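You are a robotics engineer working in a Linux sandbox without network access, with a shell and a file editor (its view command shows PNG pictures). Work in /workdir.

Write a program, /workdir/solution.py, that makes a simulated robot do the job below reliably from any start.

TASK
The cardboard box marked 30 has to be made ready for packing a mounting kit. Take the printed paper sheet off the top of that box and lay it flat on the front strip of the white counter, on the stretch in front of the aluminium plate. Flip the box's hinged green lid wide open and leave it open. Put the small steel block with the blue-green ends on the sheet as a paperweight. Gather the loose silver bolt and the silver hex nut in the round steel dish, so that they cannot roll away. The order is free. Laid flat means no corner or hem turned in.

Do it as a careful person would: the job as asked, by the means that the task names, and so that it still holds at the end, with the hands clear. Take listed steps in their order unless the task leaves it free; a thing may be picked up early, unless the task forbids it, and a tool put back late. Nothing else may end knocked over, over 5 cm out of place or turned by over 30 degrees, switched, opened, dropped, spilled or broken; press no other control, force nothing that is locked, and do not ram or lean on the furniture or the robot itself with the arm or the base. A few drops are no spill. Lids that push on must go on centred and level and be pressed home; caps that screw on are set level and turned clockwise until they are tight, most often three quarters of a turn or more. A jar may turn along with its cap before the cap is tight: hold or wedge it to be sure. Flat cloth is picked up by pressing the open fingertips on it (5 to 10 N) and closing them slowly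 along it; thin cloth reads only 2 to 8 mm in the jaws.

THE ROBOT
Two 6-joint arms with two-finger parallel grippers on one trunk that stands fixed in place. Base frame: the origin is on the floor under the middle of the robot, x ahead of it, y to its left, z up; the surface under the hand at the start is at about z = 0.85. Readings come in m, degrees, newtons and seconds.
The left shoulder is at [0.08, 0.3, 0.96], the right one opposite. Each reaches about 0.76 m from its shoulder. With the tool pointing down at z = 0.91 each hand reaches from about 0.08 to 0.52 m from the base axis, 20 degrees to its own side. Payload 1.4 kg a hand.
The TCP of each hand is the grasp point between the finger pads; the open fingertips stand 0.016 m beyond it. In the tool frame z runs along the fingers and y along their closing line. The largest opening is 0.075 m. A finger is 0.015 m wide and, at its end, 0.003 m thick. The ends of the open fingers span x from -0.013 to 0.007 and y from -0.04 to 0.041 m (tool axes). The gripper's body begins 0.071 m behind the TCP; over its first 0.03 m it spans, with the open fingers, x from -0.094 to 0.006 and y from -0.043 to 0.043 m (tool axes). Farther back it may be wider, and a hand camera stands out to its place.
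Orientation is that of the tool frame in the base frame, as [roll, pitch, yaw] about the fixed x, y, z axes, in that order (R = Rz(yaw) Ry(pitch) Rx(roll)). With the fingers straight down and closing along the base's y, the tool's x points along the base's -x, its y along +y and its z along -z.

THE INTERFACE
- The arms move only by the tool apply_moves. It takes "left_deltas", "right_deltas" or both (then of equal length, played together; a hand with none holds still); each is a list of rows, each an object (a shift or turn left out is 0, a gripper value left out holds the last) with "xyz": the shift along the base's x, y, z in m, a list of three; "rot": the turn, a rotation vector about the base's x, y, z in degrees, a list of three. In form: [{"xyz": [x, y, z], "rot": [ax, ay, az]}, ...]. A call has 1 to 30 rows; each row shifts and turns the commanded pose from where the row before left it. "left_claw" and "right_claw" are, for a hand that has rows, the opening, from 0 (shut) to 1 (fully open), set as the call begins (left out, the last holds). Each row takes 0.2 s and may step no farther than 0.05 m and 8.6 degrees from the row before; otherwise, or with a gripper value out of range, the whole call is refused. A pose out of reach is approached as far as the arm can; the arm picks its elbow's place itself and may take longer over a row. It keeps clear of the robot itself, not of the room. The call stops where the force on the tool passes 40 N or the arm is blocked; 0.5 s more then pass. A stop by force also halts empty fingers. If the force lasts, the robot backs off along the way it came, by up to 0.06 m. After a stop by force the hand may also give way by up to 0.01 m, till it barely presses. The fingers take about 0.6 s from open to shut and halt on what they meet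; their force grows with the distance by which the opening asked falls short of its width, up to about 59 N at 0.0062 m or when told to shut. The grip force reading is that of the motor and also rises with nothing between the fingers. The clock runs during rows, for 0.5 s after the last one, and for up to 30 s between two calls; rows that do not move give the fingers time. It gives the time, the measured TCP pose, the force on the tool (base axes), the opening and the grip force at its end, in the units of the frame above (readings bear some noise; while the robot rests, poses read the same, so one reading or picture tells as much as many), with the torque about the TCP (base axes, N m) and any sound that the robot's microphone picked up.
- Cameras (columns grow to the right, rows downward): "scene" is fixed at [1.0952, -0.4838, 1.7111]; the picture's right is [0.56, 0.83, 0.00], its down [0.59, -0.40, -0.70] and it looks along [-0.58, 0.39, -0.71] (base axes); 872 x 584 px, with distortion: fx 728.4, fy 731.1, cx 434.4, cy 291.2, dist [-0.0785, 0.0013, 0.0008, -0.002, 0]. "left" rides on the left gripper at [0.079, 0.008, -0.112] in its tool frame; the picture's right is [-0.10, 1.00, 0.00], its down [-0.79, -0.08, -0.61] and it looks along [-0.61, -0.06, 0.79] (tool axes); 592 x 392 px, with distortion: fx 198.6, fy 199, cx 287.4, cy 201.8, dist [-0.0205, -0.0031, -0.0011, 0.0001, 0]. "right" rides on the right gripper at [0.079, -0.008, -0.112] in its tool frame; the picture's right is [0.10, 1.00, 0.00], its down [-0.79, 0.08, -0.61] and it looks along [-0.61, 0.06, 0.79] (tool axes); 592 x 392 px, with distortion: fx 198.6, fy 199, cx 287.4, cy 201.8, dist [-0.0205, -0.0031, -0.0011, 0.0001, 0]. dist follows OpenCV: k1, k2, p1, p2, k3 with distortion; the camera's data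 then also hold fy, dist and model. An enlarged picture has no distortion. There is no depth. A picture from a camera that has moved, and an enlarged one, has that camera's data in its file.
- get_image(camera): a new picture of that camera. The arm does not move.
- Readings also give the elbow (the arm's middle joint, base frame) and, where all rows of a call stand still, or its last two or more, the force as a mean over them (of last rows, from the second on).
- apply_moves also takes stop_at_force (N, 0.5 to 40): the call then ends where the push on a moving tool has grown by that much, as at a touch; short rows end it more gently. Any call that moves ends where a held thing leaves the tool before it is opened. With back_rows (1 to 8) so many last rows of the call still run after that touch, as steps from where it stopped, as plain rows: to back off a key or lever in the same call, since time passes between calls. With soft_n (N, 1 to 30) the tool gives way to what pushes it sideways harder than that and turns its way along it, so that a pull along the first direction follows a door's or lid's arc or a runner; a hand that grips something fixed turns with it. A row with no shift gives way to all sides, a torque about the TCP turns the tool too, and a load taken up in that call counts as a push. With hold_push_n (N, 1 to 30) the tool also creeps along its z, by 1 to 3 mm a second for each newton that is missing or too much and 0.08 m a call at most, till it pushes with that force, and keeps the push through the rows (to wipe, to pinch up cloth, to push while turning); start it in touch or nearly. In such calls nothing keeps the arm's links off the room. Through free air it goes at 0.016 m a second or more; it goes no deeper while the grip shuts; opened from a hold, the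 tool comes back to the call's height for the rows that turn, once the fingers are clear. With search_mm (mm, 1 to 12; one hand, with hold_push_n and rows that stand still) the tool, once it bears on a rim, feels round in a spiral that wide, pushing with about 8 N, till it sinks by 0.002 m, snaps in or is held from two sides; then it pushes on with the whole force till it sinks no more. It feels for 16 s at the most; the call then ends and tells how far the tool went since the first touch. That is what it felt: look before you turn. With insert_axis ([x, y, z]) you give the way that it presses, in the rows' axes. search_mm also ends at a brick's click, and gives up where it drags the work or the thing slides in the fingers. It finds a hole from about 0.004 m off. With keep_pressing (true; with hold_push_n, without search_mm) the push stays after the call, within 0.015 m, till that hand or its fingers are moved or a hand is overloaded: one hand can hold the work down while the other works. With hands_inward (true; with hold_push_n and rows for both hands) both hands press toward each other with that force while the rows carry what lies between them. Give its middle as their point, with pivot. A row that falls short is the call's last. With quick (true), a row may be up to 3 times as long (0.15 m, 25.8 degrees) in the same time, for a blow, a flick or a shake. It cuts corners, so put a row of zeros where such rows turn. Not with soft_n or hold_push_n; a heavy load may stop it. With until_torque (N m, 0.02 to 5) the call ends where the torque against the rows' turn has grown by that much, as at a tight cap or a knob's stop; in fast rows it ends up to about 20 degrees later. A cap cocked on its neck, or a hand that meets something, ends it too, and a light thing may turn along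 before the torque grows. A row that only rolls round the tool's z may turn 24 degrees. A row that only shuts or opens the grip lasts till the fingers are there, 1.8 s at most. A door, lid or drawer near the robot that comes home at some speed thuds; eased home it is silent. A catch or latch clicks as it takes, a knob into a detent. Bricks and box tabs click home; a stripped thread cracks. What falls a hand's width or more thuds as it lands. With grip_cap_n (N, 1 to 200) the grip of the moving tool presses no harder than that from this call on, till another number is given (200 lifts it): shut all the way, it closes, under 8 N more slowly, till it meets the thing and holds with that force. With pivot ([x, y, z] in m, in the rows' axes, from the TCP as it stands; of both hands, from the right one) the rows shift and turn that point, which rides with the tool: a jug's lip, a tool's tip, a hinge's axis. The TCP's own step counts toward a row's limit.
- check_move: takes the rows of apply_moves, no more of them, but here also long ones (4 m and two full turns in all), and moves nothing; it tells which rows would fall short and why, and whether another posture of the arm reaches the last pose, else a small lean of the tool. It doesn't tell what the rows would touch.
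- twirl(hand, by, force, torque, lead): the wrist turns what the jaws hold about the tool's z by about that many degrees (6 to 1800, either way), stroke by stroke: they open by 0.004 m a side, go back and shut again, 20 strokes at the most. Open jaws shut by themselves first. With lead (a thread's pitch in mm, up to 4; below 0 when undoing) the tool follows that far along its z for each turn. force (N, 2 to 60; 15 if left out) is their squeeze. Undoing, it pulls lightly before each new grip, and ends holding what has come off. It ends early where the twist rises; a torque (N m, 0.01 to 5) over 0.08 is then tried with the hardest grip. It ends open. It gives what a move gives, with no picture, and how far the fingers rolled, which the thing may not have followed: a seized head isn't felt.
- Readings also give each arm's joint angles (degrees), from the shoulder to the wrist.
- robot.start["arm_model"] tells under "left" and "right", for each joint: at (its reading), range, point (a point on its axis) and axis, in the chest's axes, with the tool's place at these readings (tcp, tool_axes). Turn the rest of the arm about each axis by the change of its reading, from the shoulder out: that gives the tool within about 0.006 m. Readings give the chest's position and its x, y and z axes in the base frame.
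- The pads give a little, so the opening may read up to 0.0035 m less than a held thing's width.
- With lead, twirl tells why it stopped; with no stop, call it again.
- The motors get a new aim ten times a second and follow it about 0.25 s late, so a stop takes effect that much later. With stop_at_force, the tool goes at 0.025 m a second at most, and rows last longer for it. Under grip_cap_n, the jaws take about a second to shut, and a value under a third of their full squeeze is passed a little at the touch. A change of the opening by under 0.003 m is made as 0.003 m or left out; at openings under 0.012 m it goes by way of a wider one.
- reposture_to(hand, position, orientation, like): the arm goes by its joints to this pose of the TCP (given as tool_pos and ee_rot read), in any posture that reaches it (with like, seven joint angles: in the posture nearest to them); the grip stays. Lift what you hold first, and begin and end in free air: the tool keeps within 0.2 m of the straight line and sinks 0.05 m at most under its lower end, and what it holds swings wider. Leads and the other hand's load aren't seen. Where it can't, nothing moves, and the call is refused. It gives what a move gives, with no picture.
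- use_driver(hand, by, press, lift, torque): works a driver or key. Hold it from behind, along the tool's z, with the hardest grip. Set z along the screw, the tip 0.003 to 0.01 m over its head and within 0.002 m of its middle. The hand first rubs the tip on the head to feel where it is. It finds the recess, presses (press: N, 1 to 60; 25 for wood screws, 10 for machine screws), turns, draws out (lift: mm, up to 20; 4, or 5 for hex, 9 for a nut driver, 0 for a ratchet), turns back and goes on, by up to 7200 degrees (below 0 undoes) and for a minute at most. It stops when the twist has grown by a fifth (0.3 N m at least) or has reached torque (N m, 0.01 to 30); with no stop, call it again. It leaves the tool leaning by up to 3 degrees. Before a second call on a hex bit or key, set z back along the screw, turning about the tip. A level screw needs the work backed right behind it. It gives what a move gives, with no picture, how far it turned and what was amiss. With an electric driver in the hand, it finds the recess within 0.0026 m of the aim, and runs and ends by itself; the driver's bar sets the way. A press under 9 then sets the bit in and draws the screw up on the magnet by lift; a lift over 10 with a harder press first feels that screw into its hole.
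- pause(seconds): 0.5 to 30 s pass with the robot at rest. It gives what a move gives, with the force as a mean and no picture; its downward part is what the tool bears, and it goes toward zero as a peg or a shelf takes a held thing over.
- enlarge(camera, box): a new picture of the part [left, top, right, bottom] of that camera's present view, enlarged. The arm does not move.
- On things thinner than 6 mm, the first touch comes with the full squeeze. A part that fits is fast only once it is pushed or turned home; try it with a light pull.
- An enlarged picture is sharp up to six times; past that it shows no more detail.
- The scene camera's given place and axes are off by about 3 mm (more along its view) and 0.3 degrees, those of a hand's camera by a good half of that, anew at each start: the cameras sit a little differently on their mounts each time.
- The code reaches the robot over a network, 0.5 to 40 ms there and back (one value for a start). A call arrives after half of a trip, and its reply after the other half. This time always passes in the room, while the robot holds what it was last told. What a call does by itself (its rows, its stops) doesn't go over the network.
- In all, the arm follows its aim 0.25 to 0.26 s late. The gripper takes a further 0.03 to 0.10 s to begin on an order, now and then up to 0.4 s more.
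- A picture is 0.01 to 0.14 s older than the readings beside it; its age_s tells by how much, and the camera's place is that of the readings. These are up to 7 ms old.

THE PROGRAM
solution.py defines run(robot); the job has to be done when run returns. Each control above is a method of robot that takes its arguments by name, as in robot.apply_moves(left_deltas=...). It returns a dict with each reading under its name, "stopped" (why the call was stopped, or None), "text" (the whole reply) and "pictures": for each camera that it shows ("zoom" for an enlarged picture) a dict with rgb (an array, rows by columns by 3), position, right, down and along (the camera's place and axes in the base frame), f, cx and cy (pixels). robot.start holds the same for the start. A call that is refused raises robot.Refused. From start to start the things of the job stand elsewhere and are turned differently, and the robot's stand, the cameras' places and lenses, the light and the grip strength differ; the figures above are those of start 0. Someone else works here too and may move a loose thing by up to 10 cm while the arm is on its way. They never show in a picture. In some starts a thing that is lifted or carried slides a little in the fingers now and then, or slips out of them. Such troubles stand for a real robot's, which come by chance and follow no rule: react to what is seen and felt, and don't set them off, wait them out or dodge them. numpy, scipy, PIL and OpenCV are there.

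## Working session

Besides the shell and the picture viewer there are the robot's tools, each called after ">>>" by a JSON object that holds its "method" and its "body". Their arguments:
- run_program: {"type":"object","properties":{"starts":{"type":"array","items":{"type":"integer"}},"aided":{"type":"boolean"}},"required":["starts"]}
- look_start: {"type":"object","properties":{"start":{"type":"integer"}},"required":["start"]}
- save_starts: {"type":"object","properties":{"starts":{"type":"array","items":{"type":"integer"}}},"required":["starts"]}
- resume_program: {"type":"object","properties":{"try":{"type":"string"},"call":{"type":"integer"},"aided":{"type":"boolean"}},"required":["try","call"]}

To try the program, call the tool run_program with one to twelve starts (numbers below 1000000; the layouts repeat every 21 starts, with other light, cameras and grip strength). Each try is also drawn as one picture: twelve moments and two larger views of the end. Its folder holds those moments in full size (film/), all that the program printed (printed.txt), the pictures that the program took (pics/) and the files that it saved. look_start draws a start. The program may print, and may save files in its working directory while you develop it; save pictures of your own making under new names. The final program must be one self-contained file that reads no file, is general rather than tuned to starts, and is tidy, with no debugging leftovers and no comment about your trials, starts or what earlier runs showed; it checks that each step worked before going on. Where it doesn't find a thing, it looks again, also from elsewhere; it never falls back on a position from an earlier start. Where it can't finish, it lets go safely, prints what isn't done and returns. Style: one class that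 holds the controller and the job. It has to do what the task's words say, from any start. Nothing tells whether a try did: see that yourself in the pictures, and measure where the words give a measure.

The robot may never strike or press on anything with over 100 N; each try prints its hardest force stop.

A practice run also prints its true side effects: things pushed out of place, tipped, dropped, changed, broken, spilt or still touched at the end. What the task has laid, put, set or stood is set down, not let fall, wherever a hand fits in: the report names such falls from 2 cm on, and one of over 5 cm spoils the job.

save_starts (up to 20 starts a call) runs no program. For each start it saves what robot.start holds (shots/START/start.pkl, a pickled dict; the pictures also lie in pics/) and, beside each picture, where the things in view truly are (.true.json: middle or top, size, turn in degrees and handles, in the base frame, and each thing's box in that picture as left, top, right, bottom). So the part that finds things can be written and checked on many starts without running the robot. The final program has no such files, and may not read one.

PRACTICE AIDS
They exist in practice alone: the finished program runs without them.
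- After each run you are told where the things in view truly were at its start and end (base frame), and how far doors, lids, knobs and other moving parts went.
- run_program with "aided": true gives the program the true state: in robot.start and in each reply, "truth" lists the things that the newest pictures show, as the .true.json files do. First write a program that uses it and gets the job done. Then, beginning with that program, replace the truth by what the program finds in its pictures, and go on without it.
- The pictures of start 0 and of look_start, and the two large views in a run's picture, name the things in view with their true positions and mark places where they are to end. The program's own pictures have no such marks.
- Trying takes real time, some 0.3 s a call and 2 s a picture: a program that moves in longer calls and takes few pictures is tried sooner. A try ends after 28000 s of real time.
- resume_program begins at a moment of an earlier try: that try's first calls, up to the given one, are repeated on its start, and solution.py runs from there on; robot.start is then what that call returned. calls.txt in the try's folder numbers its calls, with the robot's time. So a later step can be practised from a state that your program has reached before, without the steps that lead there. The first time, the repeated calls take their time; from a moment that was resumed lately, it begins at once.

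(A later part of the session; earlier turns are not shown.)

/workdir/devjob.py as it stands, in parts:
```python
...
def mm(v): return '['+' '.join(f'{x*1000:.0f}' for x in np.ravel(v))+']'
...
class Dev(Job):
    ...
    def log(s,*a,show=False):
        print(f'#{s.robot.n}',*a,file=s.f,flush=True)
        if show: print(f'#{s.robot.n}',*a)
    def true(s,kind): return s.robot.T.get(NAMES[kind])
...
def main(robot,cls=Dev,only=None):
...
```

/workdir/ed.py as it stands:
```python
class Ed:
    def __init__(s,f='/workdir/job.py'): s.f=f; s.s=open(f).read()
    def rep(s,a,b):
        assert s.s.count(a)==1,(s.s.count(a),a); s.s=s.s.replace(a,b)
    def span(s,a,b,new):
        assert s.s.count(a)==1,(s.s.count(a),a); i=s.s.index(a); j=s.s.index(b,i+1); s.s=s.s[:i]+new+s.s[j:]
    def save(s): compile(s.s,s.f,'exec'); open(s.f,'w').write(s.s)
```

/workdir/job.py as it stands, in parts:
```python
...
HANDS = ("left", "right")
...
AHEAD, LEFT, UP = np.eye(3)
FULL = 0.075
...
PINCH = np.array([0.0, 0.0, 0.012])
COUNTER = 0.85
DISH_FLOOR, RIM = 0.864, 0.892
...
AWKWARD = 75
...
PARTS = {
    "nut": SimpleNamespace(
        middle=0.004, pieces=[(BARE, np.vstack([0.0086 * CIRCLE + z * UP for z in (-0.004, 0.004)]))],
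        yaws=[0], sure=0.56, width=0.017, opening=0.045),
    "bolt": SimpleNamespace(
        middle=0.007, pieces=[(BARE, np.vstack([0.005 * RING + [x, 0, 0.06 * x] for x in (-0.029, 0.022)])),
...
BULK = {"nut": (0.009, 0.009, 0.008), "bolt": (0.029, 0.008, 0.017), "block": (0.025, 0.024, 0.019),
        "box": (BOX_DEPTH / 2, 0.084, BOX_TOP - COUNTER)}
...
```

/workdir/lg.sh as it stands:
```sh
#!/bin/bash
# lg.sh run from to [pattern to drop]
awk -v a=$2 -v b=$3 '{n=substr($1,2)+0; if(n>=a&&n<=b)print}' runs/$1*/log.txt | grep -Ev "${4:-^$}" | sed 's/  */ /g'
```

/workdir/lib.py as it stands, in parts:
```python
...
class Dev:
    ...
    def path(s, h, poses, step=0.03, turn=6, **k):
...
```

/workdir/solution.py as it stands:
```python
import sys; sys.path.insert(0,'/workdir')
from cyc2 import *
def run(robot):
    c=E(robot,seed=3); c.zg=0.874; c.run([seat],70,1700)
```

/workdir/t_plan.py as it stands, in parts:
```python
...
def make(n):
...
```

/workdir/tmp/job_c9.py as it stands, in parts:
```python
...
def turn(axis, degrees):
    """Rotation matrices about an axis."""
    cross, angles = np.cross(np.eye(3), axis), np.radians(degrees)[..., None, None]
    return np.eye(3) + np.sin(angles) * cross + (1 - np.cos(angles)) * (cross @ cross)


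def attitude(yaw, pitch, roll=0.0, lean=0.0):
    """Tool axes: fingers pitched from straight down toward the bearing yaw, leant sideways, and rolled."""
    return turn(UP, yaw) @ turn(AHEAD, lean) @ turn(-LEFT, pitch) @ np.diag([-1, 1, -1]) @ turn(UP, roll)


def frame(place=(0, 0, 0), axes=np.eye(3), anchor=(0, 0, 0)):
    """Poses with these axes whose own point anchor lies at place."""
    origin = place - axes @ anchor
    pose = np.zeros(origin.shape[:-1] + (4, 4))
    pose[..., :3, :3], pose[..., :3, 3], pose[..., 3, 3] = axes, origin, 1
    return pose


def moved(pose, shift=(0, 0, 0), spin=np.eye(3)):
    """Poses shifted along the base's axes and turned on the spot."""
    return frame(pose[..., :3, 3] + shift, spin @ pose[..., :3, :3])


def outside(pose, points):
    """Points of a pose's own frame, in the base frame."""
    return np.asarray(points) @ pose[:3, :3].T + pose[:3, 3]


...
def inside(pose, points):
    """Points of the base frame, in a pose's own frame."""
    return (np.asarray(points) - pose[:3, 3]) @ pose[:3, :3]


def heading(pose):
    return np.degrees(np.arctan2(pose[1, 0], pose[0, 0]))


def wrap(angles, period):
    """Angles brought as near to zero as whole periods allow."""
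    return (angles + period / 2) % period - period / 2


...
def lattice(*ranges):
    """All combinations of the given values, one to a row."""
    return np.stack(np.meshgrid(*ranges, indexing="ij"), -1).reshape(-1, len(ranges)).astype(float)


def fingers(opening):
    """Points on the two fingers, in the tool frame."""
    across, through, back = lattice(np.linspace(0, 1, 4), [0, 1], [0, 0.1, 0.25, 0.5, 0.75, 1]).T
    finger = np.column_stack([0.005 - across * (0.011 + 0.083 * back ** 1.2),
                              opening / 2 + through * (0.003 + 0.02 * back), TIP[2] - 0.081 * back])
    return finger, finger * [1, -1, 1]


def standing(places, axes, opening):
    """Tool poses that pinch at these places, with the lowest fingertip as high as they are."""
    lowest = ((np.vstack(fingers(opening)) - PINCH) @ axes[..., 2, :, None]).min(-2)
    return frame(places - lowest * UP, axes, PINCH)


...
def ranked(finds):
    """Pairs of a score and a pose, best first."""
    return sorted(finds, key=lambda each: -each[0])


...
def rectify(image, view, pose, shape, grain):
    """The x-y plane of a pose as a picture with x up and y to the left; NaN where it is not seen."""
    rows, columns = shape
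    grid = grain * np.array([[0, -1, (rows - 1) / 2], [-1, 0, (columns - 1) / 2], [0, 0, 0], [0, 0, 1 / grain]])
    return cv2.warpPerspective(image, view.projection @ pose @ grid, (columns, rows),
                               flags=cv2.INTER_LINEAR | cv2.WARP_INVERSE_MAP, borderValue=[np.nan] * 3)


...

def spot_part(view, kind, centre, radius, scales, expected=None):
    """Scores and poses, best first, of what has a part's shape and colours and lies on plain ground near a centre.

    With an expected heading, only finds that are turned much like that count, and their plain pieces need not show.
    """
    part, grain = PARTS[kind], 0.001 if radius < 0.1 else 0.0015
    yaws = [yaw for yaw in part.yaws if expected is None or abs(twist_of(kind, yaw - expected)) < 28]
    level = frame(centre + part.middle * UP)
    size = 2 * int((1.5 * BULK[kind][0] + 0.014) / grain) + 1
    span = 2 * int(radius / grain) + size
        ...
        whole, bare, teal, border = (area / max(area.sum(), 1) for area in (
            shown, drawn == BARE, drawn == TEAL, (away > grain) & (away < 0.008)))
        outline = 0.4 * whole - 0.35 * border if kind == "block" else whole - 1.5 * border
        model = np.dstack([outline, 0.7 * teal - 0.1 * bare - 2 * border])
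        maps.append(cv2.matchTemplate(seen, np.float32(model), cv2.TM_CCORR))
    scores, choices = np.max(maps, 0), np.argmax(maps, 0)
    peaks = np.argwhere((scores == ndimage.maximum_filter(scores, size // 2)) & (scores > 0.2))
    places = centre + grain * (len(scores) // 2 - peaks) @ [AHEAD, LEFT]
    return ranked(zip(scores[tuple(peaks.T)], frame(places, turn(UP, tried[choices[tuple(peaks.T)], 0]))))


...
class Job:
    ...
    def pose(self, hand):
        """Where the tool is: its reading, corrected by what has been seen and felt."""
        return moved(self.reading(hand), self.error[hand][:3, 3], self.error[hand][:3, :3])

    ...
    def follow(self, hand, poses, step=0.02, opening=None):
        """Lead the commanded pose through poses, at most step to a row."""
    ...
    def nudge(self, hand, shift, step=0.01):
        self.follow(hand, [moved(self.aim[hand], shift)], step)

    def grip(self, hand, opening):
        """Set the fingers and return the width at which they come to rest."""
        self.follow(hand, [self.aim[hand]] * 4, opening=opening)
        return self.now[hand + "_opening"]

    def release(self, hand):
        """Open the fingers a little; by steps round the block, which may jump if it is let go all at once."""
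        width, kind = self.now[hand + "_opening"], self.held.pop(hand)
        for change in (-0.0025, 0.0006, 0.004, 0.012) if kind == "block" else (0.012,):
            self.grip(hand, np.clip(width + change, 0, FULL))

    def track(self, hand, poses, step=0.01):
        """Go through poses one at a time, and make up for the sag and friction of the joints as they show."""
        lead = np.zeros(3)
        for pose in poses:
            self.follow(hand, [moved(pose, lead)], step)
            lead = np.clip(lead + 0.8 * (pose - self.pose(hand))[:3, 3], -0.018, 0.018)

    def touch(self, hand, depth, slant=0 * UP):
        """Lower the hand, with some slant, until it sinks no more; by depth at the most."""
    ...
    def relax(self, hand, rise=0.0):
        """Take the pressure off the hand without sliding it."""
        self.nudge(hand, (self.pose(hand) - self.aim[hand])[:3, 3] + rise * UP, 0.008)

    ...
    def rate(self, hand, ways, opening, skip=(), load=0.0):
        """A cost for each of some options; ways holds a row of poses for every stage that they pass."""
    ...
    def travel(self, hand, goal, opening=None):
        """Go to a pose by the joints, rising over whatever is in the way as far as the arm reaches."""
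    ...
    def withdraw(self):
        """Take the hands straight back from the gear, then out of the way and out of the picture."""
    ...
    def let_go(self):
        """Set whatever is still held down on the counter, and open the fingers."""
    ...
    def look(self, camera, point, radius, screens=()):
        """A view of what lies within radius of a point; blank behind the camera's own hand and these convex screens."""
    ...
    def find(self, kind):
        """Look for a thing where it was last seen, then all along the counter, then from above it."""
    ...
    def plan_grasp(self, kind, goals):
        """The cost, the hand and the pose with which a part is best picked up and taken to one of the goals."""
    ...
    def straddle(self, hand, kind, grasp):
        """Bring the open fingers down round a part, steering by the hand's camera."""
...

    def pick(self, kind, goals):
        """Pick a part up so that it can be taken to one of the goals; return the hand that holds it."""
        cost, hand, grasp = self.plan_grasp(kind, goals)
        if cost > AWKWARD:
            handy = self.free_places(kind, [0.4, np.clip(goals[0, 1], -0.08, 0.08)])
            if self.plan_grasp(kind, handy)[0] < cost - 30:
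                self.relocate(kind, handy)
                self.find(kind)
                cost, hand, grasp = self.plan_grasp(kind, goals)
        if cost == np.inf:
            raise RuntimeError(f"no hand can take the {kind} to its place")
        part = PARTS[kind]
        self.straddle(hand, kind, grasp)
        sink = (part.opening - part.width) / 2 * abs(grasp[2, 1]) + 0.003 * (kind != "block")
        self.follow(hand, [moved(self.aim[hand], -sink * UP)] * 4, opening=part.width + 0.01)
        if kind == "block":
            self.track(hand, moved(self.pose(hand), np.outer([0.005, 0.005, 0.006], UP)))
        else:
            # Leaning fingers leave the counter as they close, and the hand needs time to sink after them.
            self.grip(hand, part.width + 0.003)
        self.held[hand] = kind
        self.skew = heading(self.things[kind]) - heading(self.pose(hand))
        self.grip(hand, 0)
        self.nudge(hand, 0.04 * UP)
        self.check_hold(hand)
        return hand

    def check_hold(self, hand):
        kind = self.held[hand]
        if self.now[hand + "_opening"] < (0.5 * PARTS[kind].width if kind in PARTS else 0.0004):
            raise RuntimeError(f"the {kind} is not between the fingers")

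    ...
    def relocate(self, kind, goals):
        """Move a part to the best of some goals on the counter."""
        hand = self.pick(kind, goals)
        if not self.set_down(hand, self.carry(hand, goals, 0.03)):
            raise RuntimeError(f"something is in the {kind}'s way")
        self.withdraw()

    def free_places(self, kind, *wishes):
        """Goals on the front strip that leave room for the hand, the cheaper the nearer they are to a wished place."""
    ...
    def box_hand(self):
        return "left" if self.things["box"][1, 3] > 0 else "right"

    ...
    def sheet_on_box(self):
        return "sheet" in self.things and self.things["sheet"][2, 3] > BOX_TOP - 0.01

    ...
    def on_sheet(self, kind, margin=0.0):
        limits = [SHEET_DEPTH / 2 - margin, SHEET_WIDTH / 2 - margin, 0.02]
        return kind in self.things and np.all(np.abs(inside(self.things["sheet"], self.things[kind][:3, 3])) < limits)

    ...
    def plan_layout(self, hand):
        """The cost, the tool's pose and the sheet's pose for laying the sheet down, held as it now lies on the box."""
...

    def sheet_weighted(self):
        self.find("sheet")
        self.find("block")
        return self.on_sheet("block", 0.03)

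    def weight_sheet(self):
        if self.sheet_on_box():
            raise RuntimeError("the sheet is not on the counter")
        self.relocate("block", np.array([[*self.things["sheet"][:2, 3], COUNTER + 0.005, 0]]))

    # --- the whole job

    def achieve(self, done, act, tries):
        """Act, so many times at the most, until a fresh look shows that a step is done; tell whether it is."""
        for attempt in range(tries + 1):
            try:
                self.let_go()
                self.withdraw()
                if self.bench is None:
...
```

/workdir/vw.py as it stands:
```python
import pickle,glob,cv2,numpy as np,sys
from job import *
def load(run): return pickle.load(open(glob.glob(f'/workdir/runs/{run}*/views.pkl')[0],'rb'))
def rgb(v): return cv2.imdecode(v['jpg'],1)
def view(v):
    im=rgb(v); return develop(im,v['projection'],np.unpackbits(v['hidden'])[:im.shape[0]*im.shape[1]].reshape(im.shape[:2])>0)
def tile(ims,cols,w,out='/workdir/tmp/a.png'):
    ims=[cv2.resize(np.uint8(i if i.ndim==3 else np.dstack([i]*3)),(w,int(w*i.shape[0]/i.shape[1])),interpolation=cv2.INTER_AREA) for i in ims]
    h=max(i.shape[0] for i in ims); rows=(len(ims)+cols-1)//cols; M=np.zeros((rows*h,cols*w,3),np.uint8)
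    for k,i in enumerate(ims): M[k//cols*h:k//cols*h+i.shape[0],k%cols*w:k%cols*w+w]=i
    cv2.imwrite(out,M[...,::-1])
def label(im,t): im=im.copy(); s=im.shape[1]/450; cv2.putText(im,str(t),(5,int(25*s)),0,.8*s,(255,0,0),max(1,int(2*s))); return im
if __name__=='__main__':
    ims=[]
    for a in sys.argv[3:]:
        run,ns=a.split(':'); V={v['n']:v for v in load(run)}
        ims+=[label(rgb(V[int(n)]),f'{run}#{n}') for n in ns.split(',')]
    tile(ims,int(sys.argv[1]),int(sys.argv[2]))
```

```bash
cd /workdir && cat > tmp/e1.py <<'E'
from ed import Ed
e=Ed()
e.rep('''def spot_part(view, kind, centre, radius, scales, expected=None):
''','''def rails_show(view, block):
    """Whether the block at a pose has edges where its plain top should be."""
    return np.nan_to_num(rectify(view.edges, view, moved(block, BULK["block"][2] * UP), (36, 52), 0.0005)).mean() > 0.06


def spot_part(view, kind, centre, radius, scales, expected=None):
''')
e.rep('''    return ranked(zip(scores[tuple(peaks.T)], frame(places, turn(UP, tried[choices[tuple(peaks.T)], 0]))))
''','''    poses = frame(places, turn(UP, tried[choices[tuple(peaks.T)], 0]))
    rolls = [180 * (kind == "block" and rails_show(view, pose)) for pose in poses]
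    return ranked(zip(scores[tuple(peaks.T)], poses @ frame(axes=turn(AHEAD, rolls))))
''')
e.rep('''"""Open the fingers a little; by steps round the block, which may jump if it is let go all at once."""''',
      '''"""Open the fingers a little; by steps round the block, so that it settles gently."""''')
e.span('''    def pick(self, kind, goals):''','''    def check_hold(''','''    def take(self, hand, kind, grasp):
        """Grip a part in the given way and lift it."""
        part = PARTS[kind]
        self.straddle(hand, kind, grasp)
        if kind == "block":
            # The fingertips close above the ground, which may be the sheet.
            self.track(hand, moved(self.pose(hand), np.outer([0.005, 0.005, 0.006], UP)))
            self.grip(hand, part.width + 0.01)
        else:
            # Leaning fingers leave the counter as they close, and the hand needs time to sink after them.
            sink = (part.opening - part.width) / 2 * abs(grasp[2, 1]) + 0.003
            self.follow(hand, [moved(self.aim[hand], -sink * UP)] * 4, opening=part.width + 0.01)
            self.grip(hand, part.width + 0.003)
        self.held[hand] = kind
        self.skew = heading(self.things[kind]) - heading(self.pose(hand))
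        self.grip(hand, 0)
        self.nudge(hand, 0.04 * UP)
        self.check_hold(hand)

    def pick(self, kind, goals):
        """Pick a part up so that it can be taken to one of the goals; return the hand that holds it."""
        cost, hand, grasp = self.plan_grasp(kind, goals)
        if cost > AWKWARD:
            handy = self.free_places(kind, [0.4, np.clip(goals[0, 1], -0.08, 0.08)])
            if self.plan_grasp(kind, handy)[0] < cost - 30:
                self.relocate(kind, handy)
                self.find(kind)
                cost, hand, grasp = self.plan_grasp(kind, goals)
        if cost == np.inf:
            raise RuntimeError(f"no hand can take the {kind} to its place")
        self.take(hand, kind, grasp)
        return hand

''')
e.span('''    def sheet_weighted(self):''','''    # --- the whole job''','''    def upturned(self):
        return self.things["block"][2, 2] < 0

    def sheet_weighted(self):
        self.find("sheet")
        self.find("block")
        return self.on_sheet("block", 0.03) and not self.upturned()

    def plan_roll(self):
        """The cost, the hand, the grasp of the block's ends, the pose that stands it on edge, and its way onward."""
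        block, plans = self.things["block"], []
        wishes = outside(self.bench, lattice([-0.22], np.arange(-0.34, 0.3, 0.09), [0]))[:, :2]
        goals = np.vstack([self.free_places("block", wish)[:4] for wish in wishes])
        goals[:, 3] += 300 * np.all(np.abs(inside(self.things["sheet"], goals[:, :3])) < [0.12, 0.15, 0.02], 1)
        index, yaw = lattice(range(len(goals)), range(0, 360, 20)).astype(int).T
        for hand in HANDS:
            for before, after in ((40, -30), (-30, 40)):
                grasps = standing(block[:3, 3], attitude(heading(block) + np.array([-90, 90]), before), FULL)
                takes = self.rate(hand, [grasps, moved(grasps, 0.07 * UP)], FULL, ["block"])
                onward = 0.02 * np.sign(before) * turn(UP, yaw)[:, :, 0]
                ends = standing(goals[index, :3] + onward, attitude(yaw, after), FULL)
                edges = moved(ends, 0.015 * UP - 2 * onward)
                rolls = self.rate(hand, [ends, edges, moved(edges, 0.05 * UP)], 0.06, ["block"], 0.025)
                rolls += goals[index, 3]
                best = rolls.argmin()
                plans.append((takes.min() + rolls[best], hand, grasps[takes.argmin()], edges[best], 2 * onward[best]))
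        return min(plans, key=lambda plan: plan[0])

    def right_block(self):
        """Swing the block on to its edge beside the sheet, and roll it on to its feet between slack fingers."""
        cost, hand, grasp, on_edge, onward = self.plan_roll()
        if cost == np.inf:
            return self.relocate("block", self.free_places("block", [0.4, self.things["block"][1, 3]]))
        self.take(hand, "block", grasp)
        self.travel(hand, moved(on_edge, 0.04 * UP))
        self.check_hold(hand)
        self.track(hand, moved(on_edge, np.outer([0.025, 0.02, 0.015], UP)), 0.012)
        self.touch(hand, 0.05)
        self.grip(hand, self.now[hand + "_opening"] - 0.001)
        start = self.pose(hand)[:3, 3]
        for share in np.linspace(0.125, 1, 8):
            way = start + share * onward - self.pose(hand)[:3, 3]
            self.nudge(hand, way * [0.8, 0.8, 0] - 0.003 * (share > 0.3) * UP, 0.004)
        self.things["block"] = frame([*outside(self.pose(hand), PINCH)[:2], COUNTER])
        self.relax(hand)
        self.release(hand)
        self.nudge(hand, 0.05 * UP)

    def weight_sheet(self):
        if self.sheet_on_box():
            raise RuntimeError("the sheet is not on the counter")
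        if self.upturned():
            return self.right_block()
        self.relocate("block", np.array([[*self.things["sheet"][:2, 3], COUNTER + 0.005, 0]]))

''')
e.save()
E
PYTHONPATH=. python3 tmp/e1.py && cat > t_pr.py <<'E'
from t_plan import *
rng=np.random.default_rng(0)
for n in (0,3,4,5,6,7,8,9,10,11,12,14,15,16,18,19):
    j=make(n)
    for k in ('nut','bolt'): j.things[k]=frame([*j.things['dish'][:2,3],DISH_FLOOR])
    h=j.box_hand(); c,l,sh=j.plan_layout(h); j.things['sheet']=sh; out=f'{n} sheet{mm(sh[:2,3])} dish{mm(j.things["dish"][:2,3])}'; t0=time.time()
    for yaw in (0,45,90,135):
        j.things['block']=moved(sh,spin=turn(UP,yaw))
        c,h,g,e,on=j.plan_roll()
        pitch=lambda p: np.degrees(np.arcsin(-p[2,0]))
        out+=f' | {c:.0f} {h[0]} p{pitch(g):.0f} y{wrap(heading(g)+180,360):.0f}>{wrap(heading(e)+180,360):.0f} {mm(e[:2,3])}'
    print(out,f'{(time.time()-t0)/4:.1f}s')
E
python3 t_pr.py
```

```text
0 sheet[425 25] dish[351 -146] | 0 l p40 y-97>80 [423 231] | 0 l p40 y-52>80 [423 231] | 0 l p40 y-7>80 [423 231] | 61 l p40 y38>80 [423 231] 0.8s
3 sheet[425 15] dish[355 -207] | 0 l p40 y-90>80 [423 231] | 0 l p40 y-45>80 [423 231] | 0 l p40 y0>80 [423 231] | 0 l p-30 y-135>0 [437 245] 0.8s
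4 sheet[475 125] dish[411 -57] | 0 l p40 y-90>100 [477 331] | 0 l p40 y-45>100 [477 331] | 0 l p40 y0>100 [477 331] | 61 l p40 y45>100 [477 331] 0.8s
5 sheet[485 165] dish[409 -150] | 0 l p40 y-90>100 [477 381] | 0 l p40 y-45>100 [477 381] | 0 l p40 y0>100 [477 381] | 0 l p40 y45>100 [477 381] 0.8s
6 sheet[455 55] dish[337 -105] | 0 l p40 y-90>80 [423 231] | 0 l p40 y-45>80 [423 231] | 0 l p40 y0>80 [423 231] | 47 l p40 y45>80 [423 231] 0.8s
7 sheet[425 15] dish[352 -192] | 0 l p40 y-90>80 [423 231] | 0 l p40 y-45>80 [423 231] | 0 l p40 y0>80 [423 231] | 0 l p-30 y-135>0 [437 245] 0.7s
8 sheet[475 -135] dish[420 -460] | 0 r p-30 y-90>40 [484 103] | 0 r p-30 y135>40 [484 103] | 6 r p40 y0>100 [477 -309] | 6 r p40 y45>100 [477 -309] 0.8s
9 sheet[475 -135] dish[463 -477] | 0 r p-30 y-90>40 [484 103] | 0 r p-30 y135>40 [484 103] | 6 r p40 y0>100 [477 -309] | 6 r p40 y45>100 [477 -309] 0.8s
10 sheet[475 125] dish[407 -50] | 0 l p40 y-90>100 [477 331] | 0 l p40 y-45>100 [477 331] | 0 l p40 y0>100 [477 331] | 19 l p40 y45>100 [477 331] 0.8s
11 sheet[475 115] dish[445 -226] | 0 l p40 y-90>100 [477 331] | 0 l p40 y-45>100 [477 331] | 0 l p40 y0>100 [477 331] | 0 l p40 y45>100 [477 331] 0.7s
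12 sheet[475 65] dish[419 -280] | 0 l p40 y-90>100 [477 281] | 0 l p40 y-45>100 [477 281] | 0 l p40 y0>100 [477 281] | 0 l p40 y45>100 [477 281] 0.8s
14 sheet[425 15] dish[467 -303] | 0 l p40 y-90>80 [423 231] | 0 l p40 y-45>80 [423 231] | 0 l p40 y0>80 [423 231] | 0 l p-30 y-135>0 [437 245] 0.8s
15 sheet[425 15] dish[383 -310] | 0 l p40 y-90>80 [423 231] | 0 l p40 y-45>80 [423 231] | 0 l p40 y0>80 [423 231] | 0 l p-30 y-135>0 [437 245] 0.7s
16 sheet[475 65] dish[458 -279] | 0 l p40 y-90>100 [477 281] | 0 l p40 y-45>100 [477 281] | 0 l p40 y0>100 [477 281] | 0 l p40 y45>100 [477 281] 0.7s
18 sheet[475 65] dish[425 -202] | 0 l p40 y-90>100 [477 281] | 0 l p40 y-45>100 [477 281] | 0 l p40 y0>100 [477 281] | 0 l p40 y45>100 [477 281] 0.7s
19 sheet[425 25] dish[453 -151] | 0 l p40 y-90>80 [423 231] | 0 l p40 y-45>80 [423 231] | 0 l p40 y0>80 [423 231] | 0 l p40 y45>80 [423 231] 0.7s
```

```bash
cd /workdir && cat > tmp/roll_test.py <<'E'
import sys; sys.path.insert(0,'/workdir')
import devjob,job
from job import *
class T(devjob.Dev):
    film=False
    def nudge(s,hand,shift,step=0.01):
        super().nudge(hand,shift,step)
        if s.film and step==0.004:
            s.look('scene',s.pose(hand)[:3,3],0.06); t=s.true('block'); s.log('ROLL',devjob.mm(t['centre']),t['tilt'],t['yaw'])
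    def run(s):
        s.withdraw(); s.bench=s.things['sheet']=s.find('box')
        for k in ('dish','bolt','nut'): s.find(k)
        for i in range(6):
            try:
                s.let_go(); s.withdraw(); s.find('block'); t=s.true('block')
                s.log('seen upturned',s.upturned(),'true',t['tilt'],devjob.mm(t['centre']),show=True)
                s.film=i<2
                if i<5: s.right_block()
            except RuntimeError as e: s.log('trouble',e,show=True)
def run(robot): devjob.main(robot,T)
E
cp tmp/roll_test.py solution.py
```

```text
(no output)
```

>>> {"method": "run_program", "body": {"starts": [0,8], "aided": true}}

```text
start 0: the program ran to its end; ended at 248 s after 205 calls; force stops 0; side effects: none; picture: runs/072_start0/film.png
truly, at the start (base frame, m): printed paper sheet middle [0.645, 0.045, 0.918], its own corners [[0.591, 0.128, 0.918], [0.592, -0.037, 0.92], [0.699, -0.037, 0.918], [0.698, 0.128, 0.919]], 100% lying open; counter front strip top [0.405, 0.07, 0.85], turned -90.0 degrees; white cardboard box lid middle [0.641, 0.045, 0.916], turned to -0.0 degrees (shut 0.0, open 165.0); small sample block middle [0.428, 0.288, 0.859], turned -81.0 degrees; bolt middle [0.521, -0.231, 0.859], turned 53.0 degrees; parts dish top [0.351, -0.146, 0.864], turned -12.0 degrees; nut middle [0.509, 0.024, 0.854], turned 159.0 degrees; steel parts dish middle [0.351, -0.146, 0.871], turned -12.0 degrees; dark laptop ctrl key middle [0.668, 0.31, 0.868], slid to -0.0 (shut 0.0, open 0.002); dark laptop alt key middle [0.668, 0.327, 0.868], slid to -0.0 (shut 0.0, open 0.002); dark laptop left key middle [0.669, 0.292, 0.868], slid to -0.0 (shut 0.0, open 0.002); dark laptop up key middle [0.67, 0.274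, 0.868], slid to -0.0 (shut 0.0, open 0.002); dark laptop down key middle [0.67, 0.256, 0.868], slid to -0.0 (shut 0.0, open 0.002); dark laptop right key middle [0.671, 0.238, 0.868], slid to -0.0 (shut 0.0, open 0.002); dark laptop space key middle [0.665, 0.388, 0.868], slid to -0.0 (shut 0.0, open 0.002); dark laptop slash key middle [0.687, 0.306, 0.868], slid to -0.0 (shut 0.0, open 0.002)
truly, at the end (base frame, m): printed paper sheet middle [0.645, 0.045, 0.918], its own corners [[0.591, 0.128, 0.918], [0.592, -0.037, 0.92], [0.699, -0.037, 0.918], [0.698, 0.128, 0.919]], 100% lying open; counter front strip top [0.405, 0.07, 0.85], turned -90.0 degrees; white cardboard box lid middle [0.641, 0.045, 0.916], turned to -0.0 degrees (shut 0.0, open 165.0); small sample block middle [0.422, 0.06, 0.859], turned 151.0 degrees; bolt middle [0.521, -0.231, 0.859], turned 53.0 degrees; parts dish top [0.351, -0.146, 0.864], turned -12.0 degrees; nut middle [0.509, 0.024, 0.854], turned 159.0 degrees; steel parts dish middle [0.351, -0.146, 0.871], turned -12.0 degrees; grey laptop network plug middle [0.595, -0.527, 0.862], turned 1.0 degrees; demo flyer middle [0.385, -0.73, 0.85], its own corners [[0.3, -0.827, 0.85], [0.448, -0.842, 0.85], [0.47, -0.633, 0.85], [0.322, -0.618, 0.85]], 100% lying open; dark laptop space key middle [0.665, 0.388, 0.868], slid to -0.0 (shut 0.0, open 0.002); dark laptop alt key middle [0.668, 0.327, 0.868], slid to -0.0 (shut 0.0, open 0.002); dark laptop ctrl key middle [0.668, 0.31, 0.868], slid to -0.0 (shut 0.0, open 0.002); suction tool middle [0.67, -0.192, 1.026], turned 87.0 degrees; grey laptop ctrl key middle [0.622, -0.562, 0.873], slid to -0.0 (shut 0.0, open 0.002); dark laptop alt key middle [0.663, 0.448, 0.868],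 slid to -0.0 (shut 0.0, open 0.002)
truly, parts that move: white cardboard box lid turns from 0 (shut) to 165 (open) degrees: -0 at the start, -0 to -0 on the way, -0 at the end; dark laptop ctrl key slides from 0 (shut) to 2 (open) mm: -0 at the start, -0 to -0 on the way, -0 at the end; dark laptop alt key slides from 0 (shut) to 2 (open) mm: -0 at the start, -0 to -0 on the way, -0 at the end; dark laptop left key slides from 0 (shut) to 2 (open) mm: -0 at the start, -0 to -0 on the way, -0 at the end; dark laptop up key slides from 0 (shut) to 2 (open) mm: -0 at the start, -0 to -0 on the way, -0 at the end; dark laptop down key slides from 0 (shut) to 2 (open) mm: -0 at the start, -0 to -0 on the way, -0 at the end; dark laptop right key slides from 0 (shut) to 2 (open) mm: -0 at the start, -0 to -0 on the way, -0 at the end; dark laptop space key slides from 0 (shut) to 2 (open) mm: -0 at the start, -0 to -0 on the way, -0 at the end
#25 seen upturned False true 0 [428 288 859]
#41 trouble the left hand was stopped (stopped in row 5 (left hand): the held thing left the tool; the commanded pose is now the measured one)
#49 seen upturned False true 0 [426 291 859]
#103 seen upturned False true 0 [418 61 859]
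#121 trouble the left hand was stopped (stopped in row 16 (left hand): the held thing left the tool; the commanded pose is now the measured one)
#133 seen upturned False true 0 [380 78 859]
#179 seen upturned False true 0 [416 58 859]
#196 trouble the left hand was stopped (stopped in row 5 (left hand): the held thing left the tool; the commanded pose is now the measured one)
#205 seen upturned False true 0 [422 60 859]

start 8: the program ran to its end; ended at 346 s after 289 calls; force stops 0; side effects: none; picture: runs/072_start8/film.png
truly, at the start (base frame, m): printed paper sheet middle [0.695, -0.105, 0.918], its own corners [[0.641, -0.022, 0.918], [0.642, -0.187, 0.92], [0.749, -0.187, 0.918], [0.748, -0.022, 0.919]], 100% lying open; counter front strip top [0.455, -0.08, 0.85], turned -90.0 degrees; white cardboard box lid middle [0.691, -0.105, 0.916], turned to -0.0 degrees (shut 0.0, open 165.0); small sample block middle [0.52, 0.132, 0.859], turned -116.0 degrees; bolt middle [0.585, -0.433, 0.859], turned 29.0 degrees; parts dish top [0.42, -0.46, 0.864], turned 45.0 degrees; nut middle [0.494, -0.178, 0.854], turned -44.0 degrees; steel parts dish middle [0.42, -0.46, 0.871], turned 45.0 degrees; dark laptop menu key middle [0.712, 0.316, 0.868], slid to -0.0 (shut 0.0, open 0.002); dark laptop alt key middle [0.713, 0.298, 0.868], slid to -0.0 (shut 0.0, open 0.002); dark laptop fn key middle [0.712, 0.334, 0.868], slid to -0.0 (shut 0.0, open 0.002); dark laptop ctrl key middle [0.711, 0.354, 0.868], slid to -0.0 (shut 0.0, open 0.002); dark laptop network plug middle [0.705, 0.394, 0.86], turned 2.0 degrees; dark laptop space key middle [0.715, 0.238, 0.868], slid to -0.0 (shut 0.0, open 0.002); dark laptop Z key middle [0.731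, 0.317, 0.868], slid to -0.0 (shut 0.0, open 0.002); dark laptop X key middle [0.732, 0.299, 0.868], slid to -0.0 (shut 0.0, open 0.002)
truly, at the end (base frame, m): printed paper sheet middle [0.695, -0.105, 0.918], its own corners [[0.641, -0.022, 0.918], [0.642, -0.187, 0.92], [0.749, -0.187, 0.918], [0.748, -0.022, 0.919]], 100% lying open; counter front strip top [0.455, -0.08, 0.85], turned -90.0 degrees; white cardboard box lid middle [0.691, -0.105, 0.916], turned to -0.0 degrees (shut 0.0, open 165.0); small sample block middle [0.479, 0.006, 0.859], turned -11.0 degrees; bolt middle [0.585, -0.433, 0.859], turned 29.0 degrees; parts dish top [0.42, -0.46, 0.864], turned 45.0 degrees; nut middle [0.494, -0.178, 0.854], turned -44.0 degrees; steel parts dish middle [0.42, -0.46, 0.871], turned 45.0 degrees
truly, parts that move: white cardboard box lid turns from 0 (shut) to 165 (open) degrees: -0 at the start, -0 to -0 on the way, -0 at the end; dark laptop menu key slides from 0 (shut) to 2 (open) mm: -0 at the start, -0 to -0 on the way, -0 at the end; dark laptop alt key slides from 0 (shut) to 2 (open) mm: -0 at the start, -0 to -0 on the way, -0 at the end; dark laptop fn key slides from 0 (shut) to 2 (open) mm: -0 at the start, -0 to -0 on the way, -0 at the end; dark laptop ctrl key slides from 0 (shut) to 2 (open) mm: -0 at the start, -0 to -0 on the way, -0 at the end; dark laptop space key slides from 0 (shut) to 2 (open) mm: -0 at the start, -0 to -0 on the way, -0 at the end; dark laptop Z key slides from 0 (shut) to 2 (open) mm: -0 at the start, -0 to -0 on the way, -0 at the end; dark laptop X key slides from 0 (shut) to 2 (open) mm: -0 at the start, -0 to -0 on the way, -0 at the end
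#26 seen upturned False true 0 [520 132 859]
#87 seen upturned False true 0 [479 13 859]
#141 seen upturned False true 0 [480 -79 859]
#192 seen upturned False true 0 [482 10 859]
#238 seen upturned False true 0 [479 -78 859]
#289 seen upturned False true 0 [479 6 859]
```

```bash
cd /workdir && ./lg.sh 072_start0 26 42 | cut -c1-150; echo; ./lg.sh 072_start8 40 84 'glimpse' | cut -c1-130; grep ROLL runs/072_start8/log.txt | tail -8;  grep ROLL runs/072_start0/log.txt
```

```text
#26 travel l aim [413 290 935] at 412.8 290.6 938.8 rot [-0.3 -0.5 -0.1] op 75.0 F [0 1 2]
#27 straddle l aim [413 290 904] at 413.6 290.9 908.9 rot [-0.3 -0.7 -0.1] op 75.0 F [2 0 3]
#28 glimpse left block 0.04 0.72 [435 290 850] 100 | true ('[428 288 859]', -81.0)
#29 straddle l aim [427 288 873] at 427.9 289.3 877.0 rot [-0.4 -0.6 -0.1] op 75.0 F [0 1 2]
#30 touch l aim [427 288 869] at 428.1 288.6 873.2 rot [-0.4 -0.6 -0.1] op 75.0 F [1 0 3]
#31 touch l aim [427 288 865] at 427.7 288.4 868.7 rot [-0.3 -0.5 -0. ] op 75.0 F [0 0 2]
#32 touch l aim [427 288 861] at 428.7 288.5 866.1 rot [-0.3 -0.7 -0. ] op 75.0 F [-1 0 3]
#33 touch l aim [427 288 857] at 428.8 288.9 865.7 rot [-0.1 -0.7 0. ] op 75.0 F [-2 0 8]
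#34 touch l aim [427 288 853] at 428.6 288.6 865.4 rot [ 0.2 -1. 0.2] op 75.0 F [-3 0 10]
#35 glimpse left block 0.03 0.59 [436 291 850] 100 | true ('[428 288 859]', -81.0)
#36 take l aim [429 289 870] at 427.7 289.4 866.3 rot [0.1 0.1 0.1] op 75.0 F [ 1 0 -2]
#37 take l aim [429 288 874] at 426.2 289.3 867.5 rot [ 0.1 0.7 -0. ] op 75.0 F [ 0 0 -2]
#38 take l aim [431 287 877] at 428.7 288.8 871.8 rot [ 0.2 0.4 -0. ] op 75.0 F [ 4 0 -2]
#39 grip l aim [431 287 877] at 428.8 288.4 871.9 rot [ 0.2 0.4 -0.1] op 57.0 F [ 0 0 -1]
#40 grip l aim [431 287 877] at 428.5 288.3 872.2 rot [-0. 0.6 0.1] op 49.2 F [2 0 0]
#41 take l aim [429 288 911] at 428.7 288.2 911.4 rot [0. 0. 0.] op 0.0 F [0 1 0]
#41 trouble the left hand was stopped (stopped in row 5 (left hand): the held thing left the tool; the commanded pose is now the measured one)
#42 grip l aim [429 288 911] at 428.7 288.2 911.5 rot [0. 0. 0.] op 0.0 F [0 0 1]

#40 touch l aim [500 138 869] at 501.5 137.1 874.4 rot [-0.5 -0.4 0.4] op 75.1 F [ 0 -1 2]
#41 touch l aim [500 138 865] at 501.6 137.5 870.1 rot [-0.5 -0.4 0.5] op 75.1 F [ 0 -1 2]
#42 touch l aim [500 138 861] at 501.7 137.4 866.4 rot [-0.5 -0.5 0.5] op 75.1 F [0 1 2]
#43 touch l aim [500 138 857] at 502.4 137.4 865.8 rot [-0.7 -0.6 0.5] op 75.1 F [-1 0 4]
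#44 touch l aim [500 138 853] at 502.4 137.1 865.5 rot [-0.9 -0.6 0.3] op 74.8 F [1 0 6]
#46 take l aim [502 137 870] at 501.8 136.8 866.3 rot [-0.1 0.1 0.1] op 75.1 F [-1 0 -2]
#47 take l aim [503 137 874] at 501.0 138.0 866.4 rot [0. 0.5 0.1] op 75.1 F [-3 1 -3]
#48 take l aim [504 137 878] at 501.8 137.2 869.4 rot [0.1 0.7 0.1] op 75.1 F [ 1 1 -3]
#49 grip l aim [504 137 878] at 501.9 137.8 870.4 rot [0.1 0.8 0.2] op 57.1 F [ 0 0 -2]
#50 grip l aim [504 137 878] at 501.9 137.3 870.6 rot [0.1 0.9 0.3] op 49.3 F [ 3 -1 0]
#51 take l aim [504 137 918] at 496.7 138.9 900.7 rot [0.7 2.6 0.2] op 49.3 F [-1 1 -5]
#53 travel l aim [477 -4 922] at 477.1 0.6 918.1 rot [ 1.4 -0.2 0.5] op 49.3 F [-10 3 -2]
#54 right_block l aim [477 -4 907] at 478.1 0.3 906.8 rot [ 1.3 -0.4 0.4] op 49.3 F [ 0 -1 0]
#55 right_block l aim [476 -8 902] at 476.6 -3.8 901.7 rot [ 1.3 -0.4 0.4] op 49.3 F [0 0 1]
#56 right_block l aim [476 -8 897] at 477.0 -3.9 897.0 rot [ 1.3 -0.4 0.4] op 49.3 F [-1 0 2]
#57 touch l aim [476 -8 893] at 477.5 -4.6 895.3 rot [ 1. -0.6 0.3] op 49.3 F [ 4 -1 2]
#58 touch l aim [476 -8 889] at 477.4 -6.3 894.9 rot [ 0.2 -0.6 0.3] op 49.3 F [ 3 -1 3]
#59 touch l aim [476 -8 885] at 477.3 -7.7 894.9 rot [-0.4 -0.5 0.3] op 49.3 F [4 0 4]
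#60 grip l aim [476 -8 885] at 477.2 -7.7 894.8 rot [-0.4 -0.5 0.3] op 49.9 F [-3 2 3]
#61 right_block l aim [477 -4 885] at 478.9 -5.4 894.9 rot [-0.4 -0.5 0.5] op 49.9 F [-7 2 2]
#62 ROLL [477 -10 871] 66 -10.0
#63 right_block l aim [477 2 885] at 479.2 -4.4 895.2 rot [-1.4 -0.4 0.4] op 49.9 F [ 4 -2 4]
#64 ROLL [477 -10 871] 67 -10.0
#65 right_block l aim [477 11 882] at 479.7 -1.6 894.7 rot [-3.3 -0.2 -0. ] op 49.9 F [ 6 -3 3]
#66 ROLL [477 -9 872] 69 -11.0
#67 right_block l aim [478 22 879] at 479.8 7.2 894.6 rot [-3.8 -0.2 -0.2] op 49.9 F [ 5 -4 3]
#68 ROLL [477 -1 872] 70 -11.0
#69 right_block l aim [479 30 876] at 480.6 13.5 894.4 rot [-4.4 -0.2 -0.3] op 49.9 F [ 6 -4 4]
#70 ROLL [478 5 872] 71 -11.0
#71 right_block l aim [481 36 873] at 482.8 19.6 894.3 rot [-4.8 -0.4 -0.3] op 49.9 F [ 9 -4 5]
#72 ROLL [479 10 872] 71 -11.0
#73 right_block l aim [481 42 870] at 483.2 23.5 894.0 rot [-5.4 -0.3 -0.4] op 49.9 F [ 5 -3 5]
#74 ROLL [480 14 872] 72 -11.0
#75 right_block l aim [482 49 867] at 483.8 28.8 893.9 rot [-5.7 -0.6 -0.4] op 49.9 F [ 8 -4 6]
#76 ROLL [480 19 872] 72 -11.0
#77 relax l aim [484 29 894] at 483.0 31.2 894.3 rot [0.1 0.4 0.1] op 49.9 F [-8 3 -1]
#78 grip l aim [484 29 894] at 483.1 31.2 894.4 rot [0.1 0.3 0.2] op 49.6 F [-4 2 -1]
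#79 grip l aim [484 29 894] at 483.1 31.1 894.4 rot [0.1 0.3 0.2] op 50.5 F [-5 1 -1]
#80 grip l aim [484 29 894] at 483.2 31.1 894.4 rot [0.1 0.3 0.1] op 53.6 F [-5 2 -1]
#81 grip l aim [484 29 894] at 483.2 31.0 894.5 rot [0.1 0.3 0.1] op 61.5 F [-4 2 -2]
#82 right_block l aim [484 29 944] at 483.6 30.4 936.2 rot [0.3 1. 0.1] op 61.5 F [-2 0 -2]
#83 withdraw l aim [484 29 974] at 484.6 30.8 975.2 rot [-0.1 0. 0.1] op 61.5 F [-11 3 -3]
#84 withdraw l aim [484 29 1004] at 486.0 30.0 1007.3 rot [-0.5 -1.1 0.1] op 61.5 F [1 0 0]
#116 ROLL [497 -92 872] 71 49.0
#118 ROLL [493 -88 872] 72 49.0
#120 ROLL [492 -87 872] 73 49.0
#122 ROLL [487 -83 873] 73 49.0
#124 ROLL [484 -80 873] 74 49.0
#126 ROLL [479 -76 873] 75 49.0
#128 ROLL [476 -73 873] 76 49.0
#130 ROLL [472 -71 873] 76 49.0
#79 ROLL [409 43 871] 67 -31.0
#81 ROLL [409 45 871] 68 -31.0
#83 ROLL [413 53 871] 68 -31.0
#85 ROLL [415 55 871] 69 -31.0
#87 ROLL [419 61 871] 70 -30.0
#89 ROLL [420 63 872] 70 -30.0
#91 ROLL [424 70 872] 71 -30.0
#93 ROLL [425 72 872] 72 -30.0
```

```bash
cd /workdir && ./lg.sh 072_start0 104 122 'touch' | cut -c1-130 | tail -9; python3 - <<'E'
import vw
V=vw.load('072_start0'); print([(v['n'],v['camera']) for v in V if v['camera']!='scene'])
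V=vw.load('072_start8'); print([(v['n'],v['camera']) for v in V if v['camera']!='scene'])
E
python3 vw.py 3 480 072_start0:35,79 072_start8:45,62,116
```

```text
#115 take l aim [420 66 870] at 421.0 68.5 866.5 rot [-0.2 0. 0.3] op 75.0 F [ 5 -2 -1]
#116 take l aim [420 64 874] at 420.3 67.8 867.7 rot [-0.2 -0. 0.1] op 75.0 F [ 4 -1 0]
#117 take l aim [419 63 877] at 417.9 68.3 868.4 rot [-0. 0.5 0.2] op 75.0 F [-3 1 -2]
#118 grip l aim [419 63 877] at 417.7 67.3 868.6 rot [-0. 0.5 0. ] op 57.0 F [ 0 1 -1]
#119 grip l aim [419 63 877] at 417.3 68.0 869.3 rot [0.1 0.6 0.1] op 49.5 F [1 0 0]
#120 take l aim [419 63 917] at 417.4 68.1 905.0 rot [0.2 0.9 0.1] op 49.5 F [ 5 -1 -2]
#121 travel l aim [393 82 912] at 392.8 82.5 911.6 rot [0. 0. 0.] op 0.0 F [0 0 0]
#121 trouble the left hand was stopped (stopped in row 16 (left hand): the held thing left the tool; the commanded pose is now the
#122 grip l aim [393 82 912] at 392.8 82.5 911.6 rot [0. 0. 0.] op 0.0 F [1 0 0]
[(28, 'left'), (35, 'left'), (52, 'left'), (60, 'left'), (107, 'left'), (114, 'left'), (136, 'left'), (143, 'left'), (183, 'left'), (190, 'left')]
[(29, 'left'), (31, 'left'), (37, 'left'), (45, 'left'), (90, 'right'), (98, 'right'), (144, 'left'), (146, 'left'), (152, 'left'), (195, 'right'), (203, 'right'), (241, 'left'), (243, 'left'), (249, 'left')]
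```

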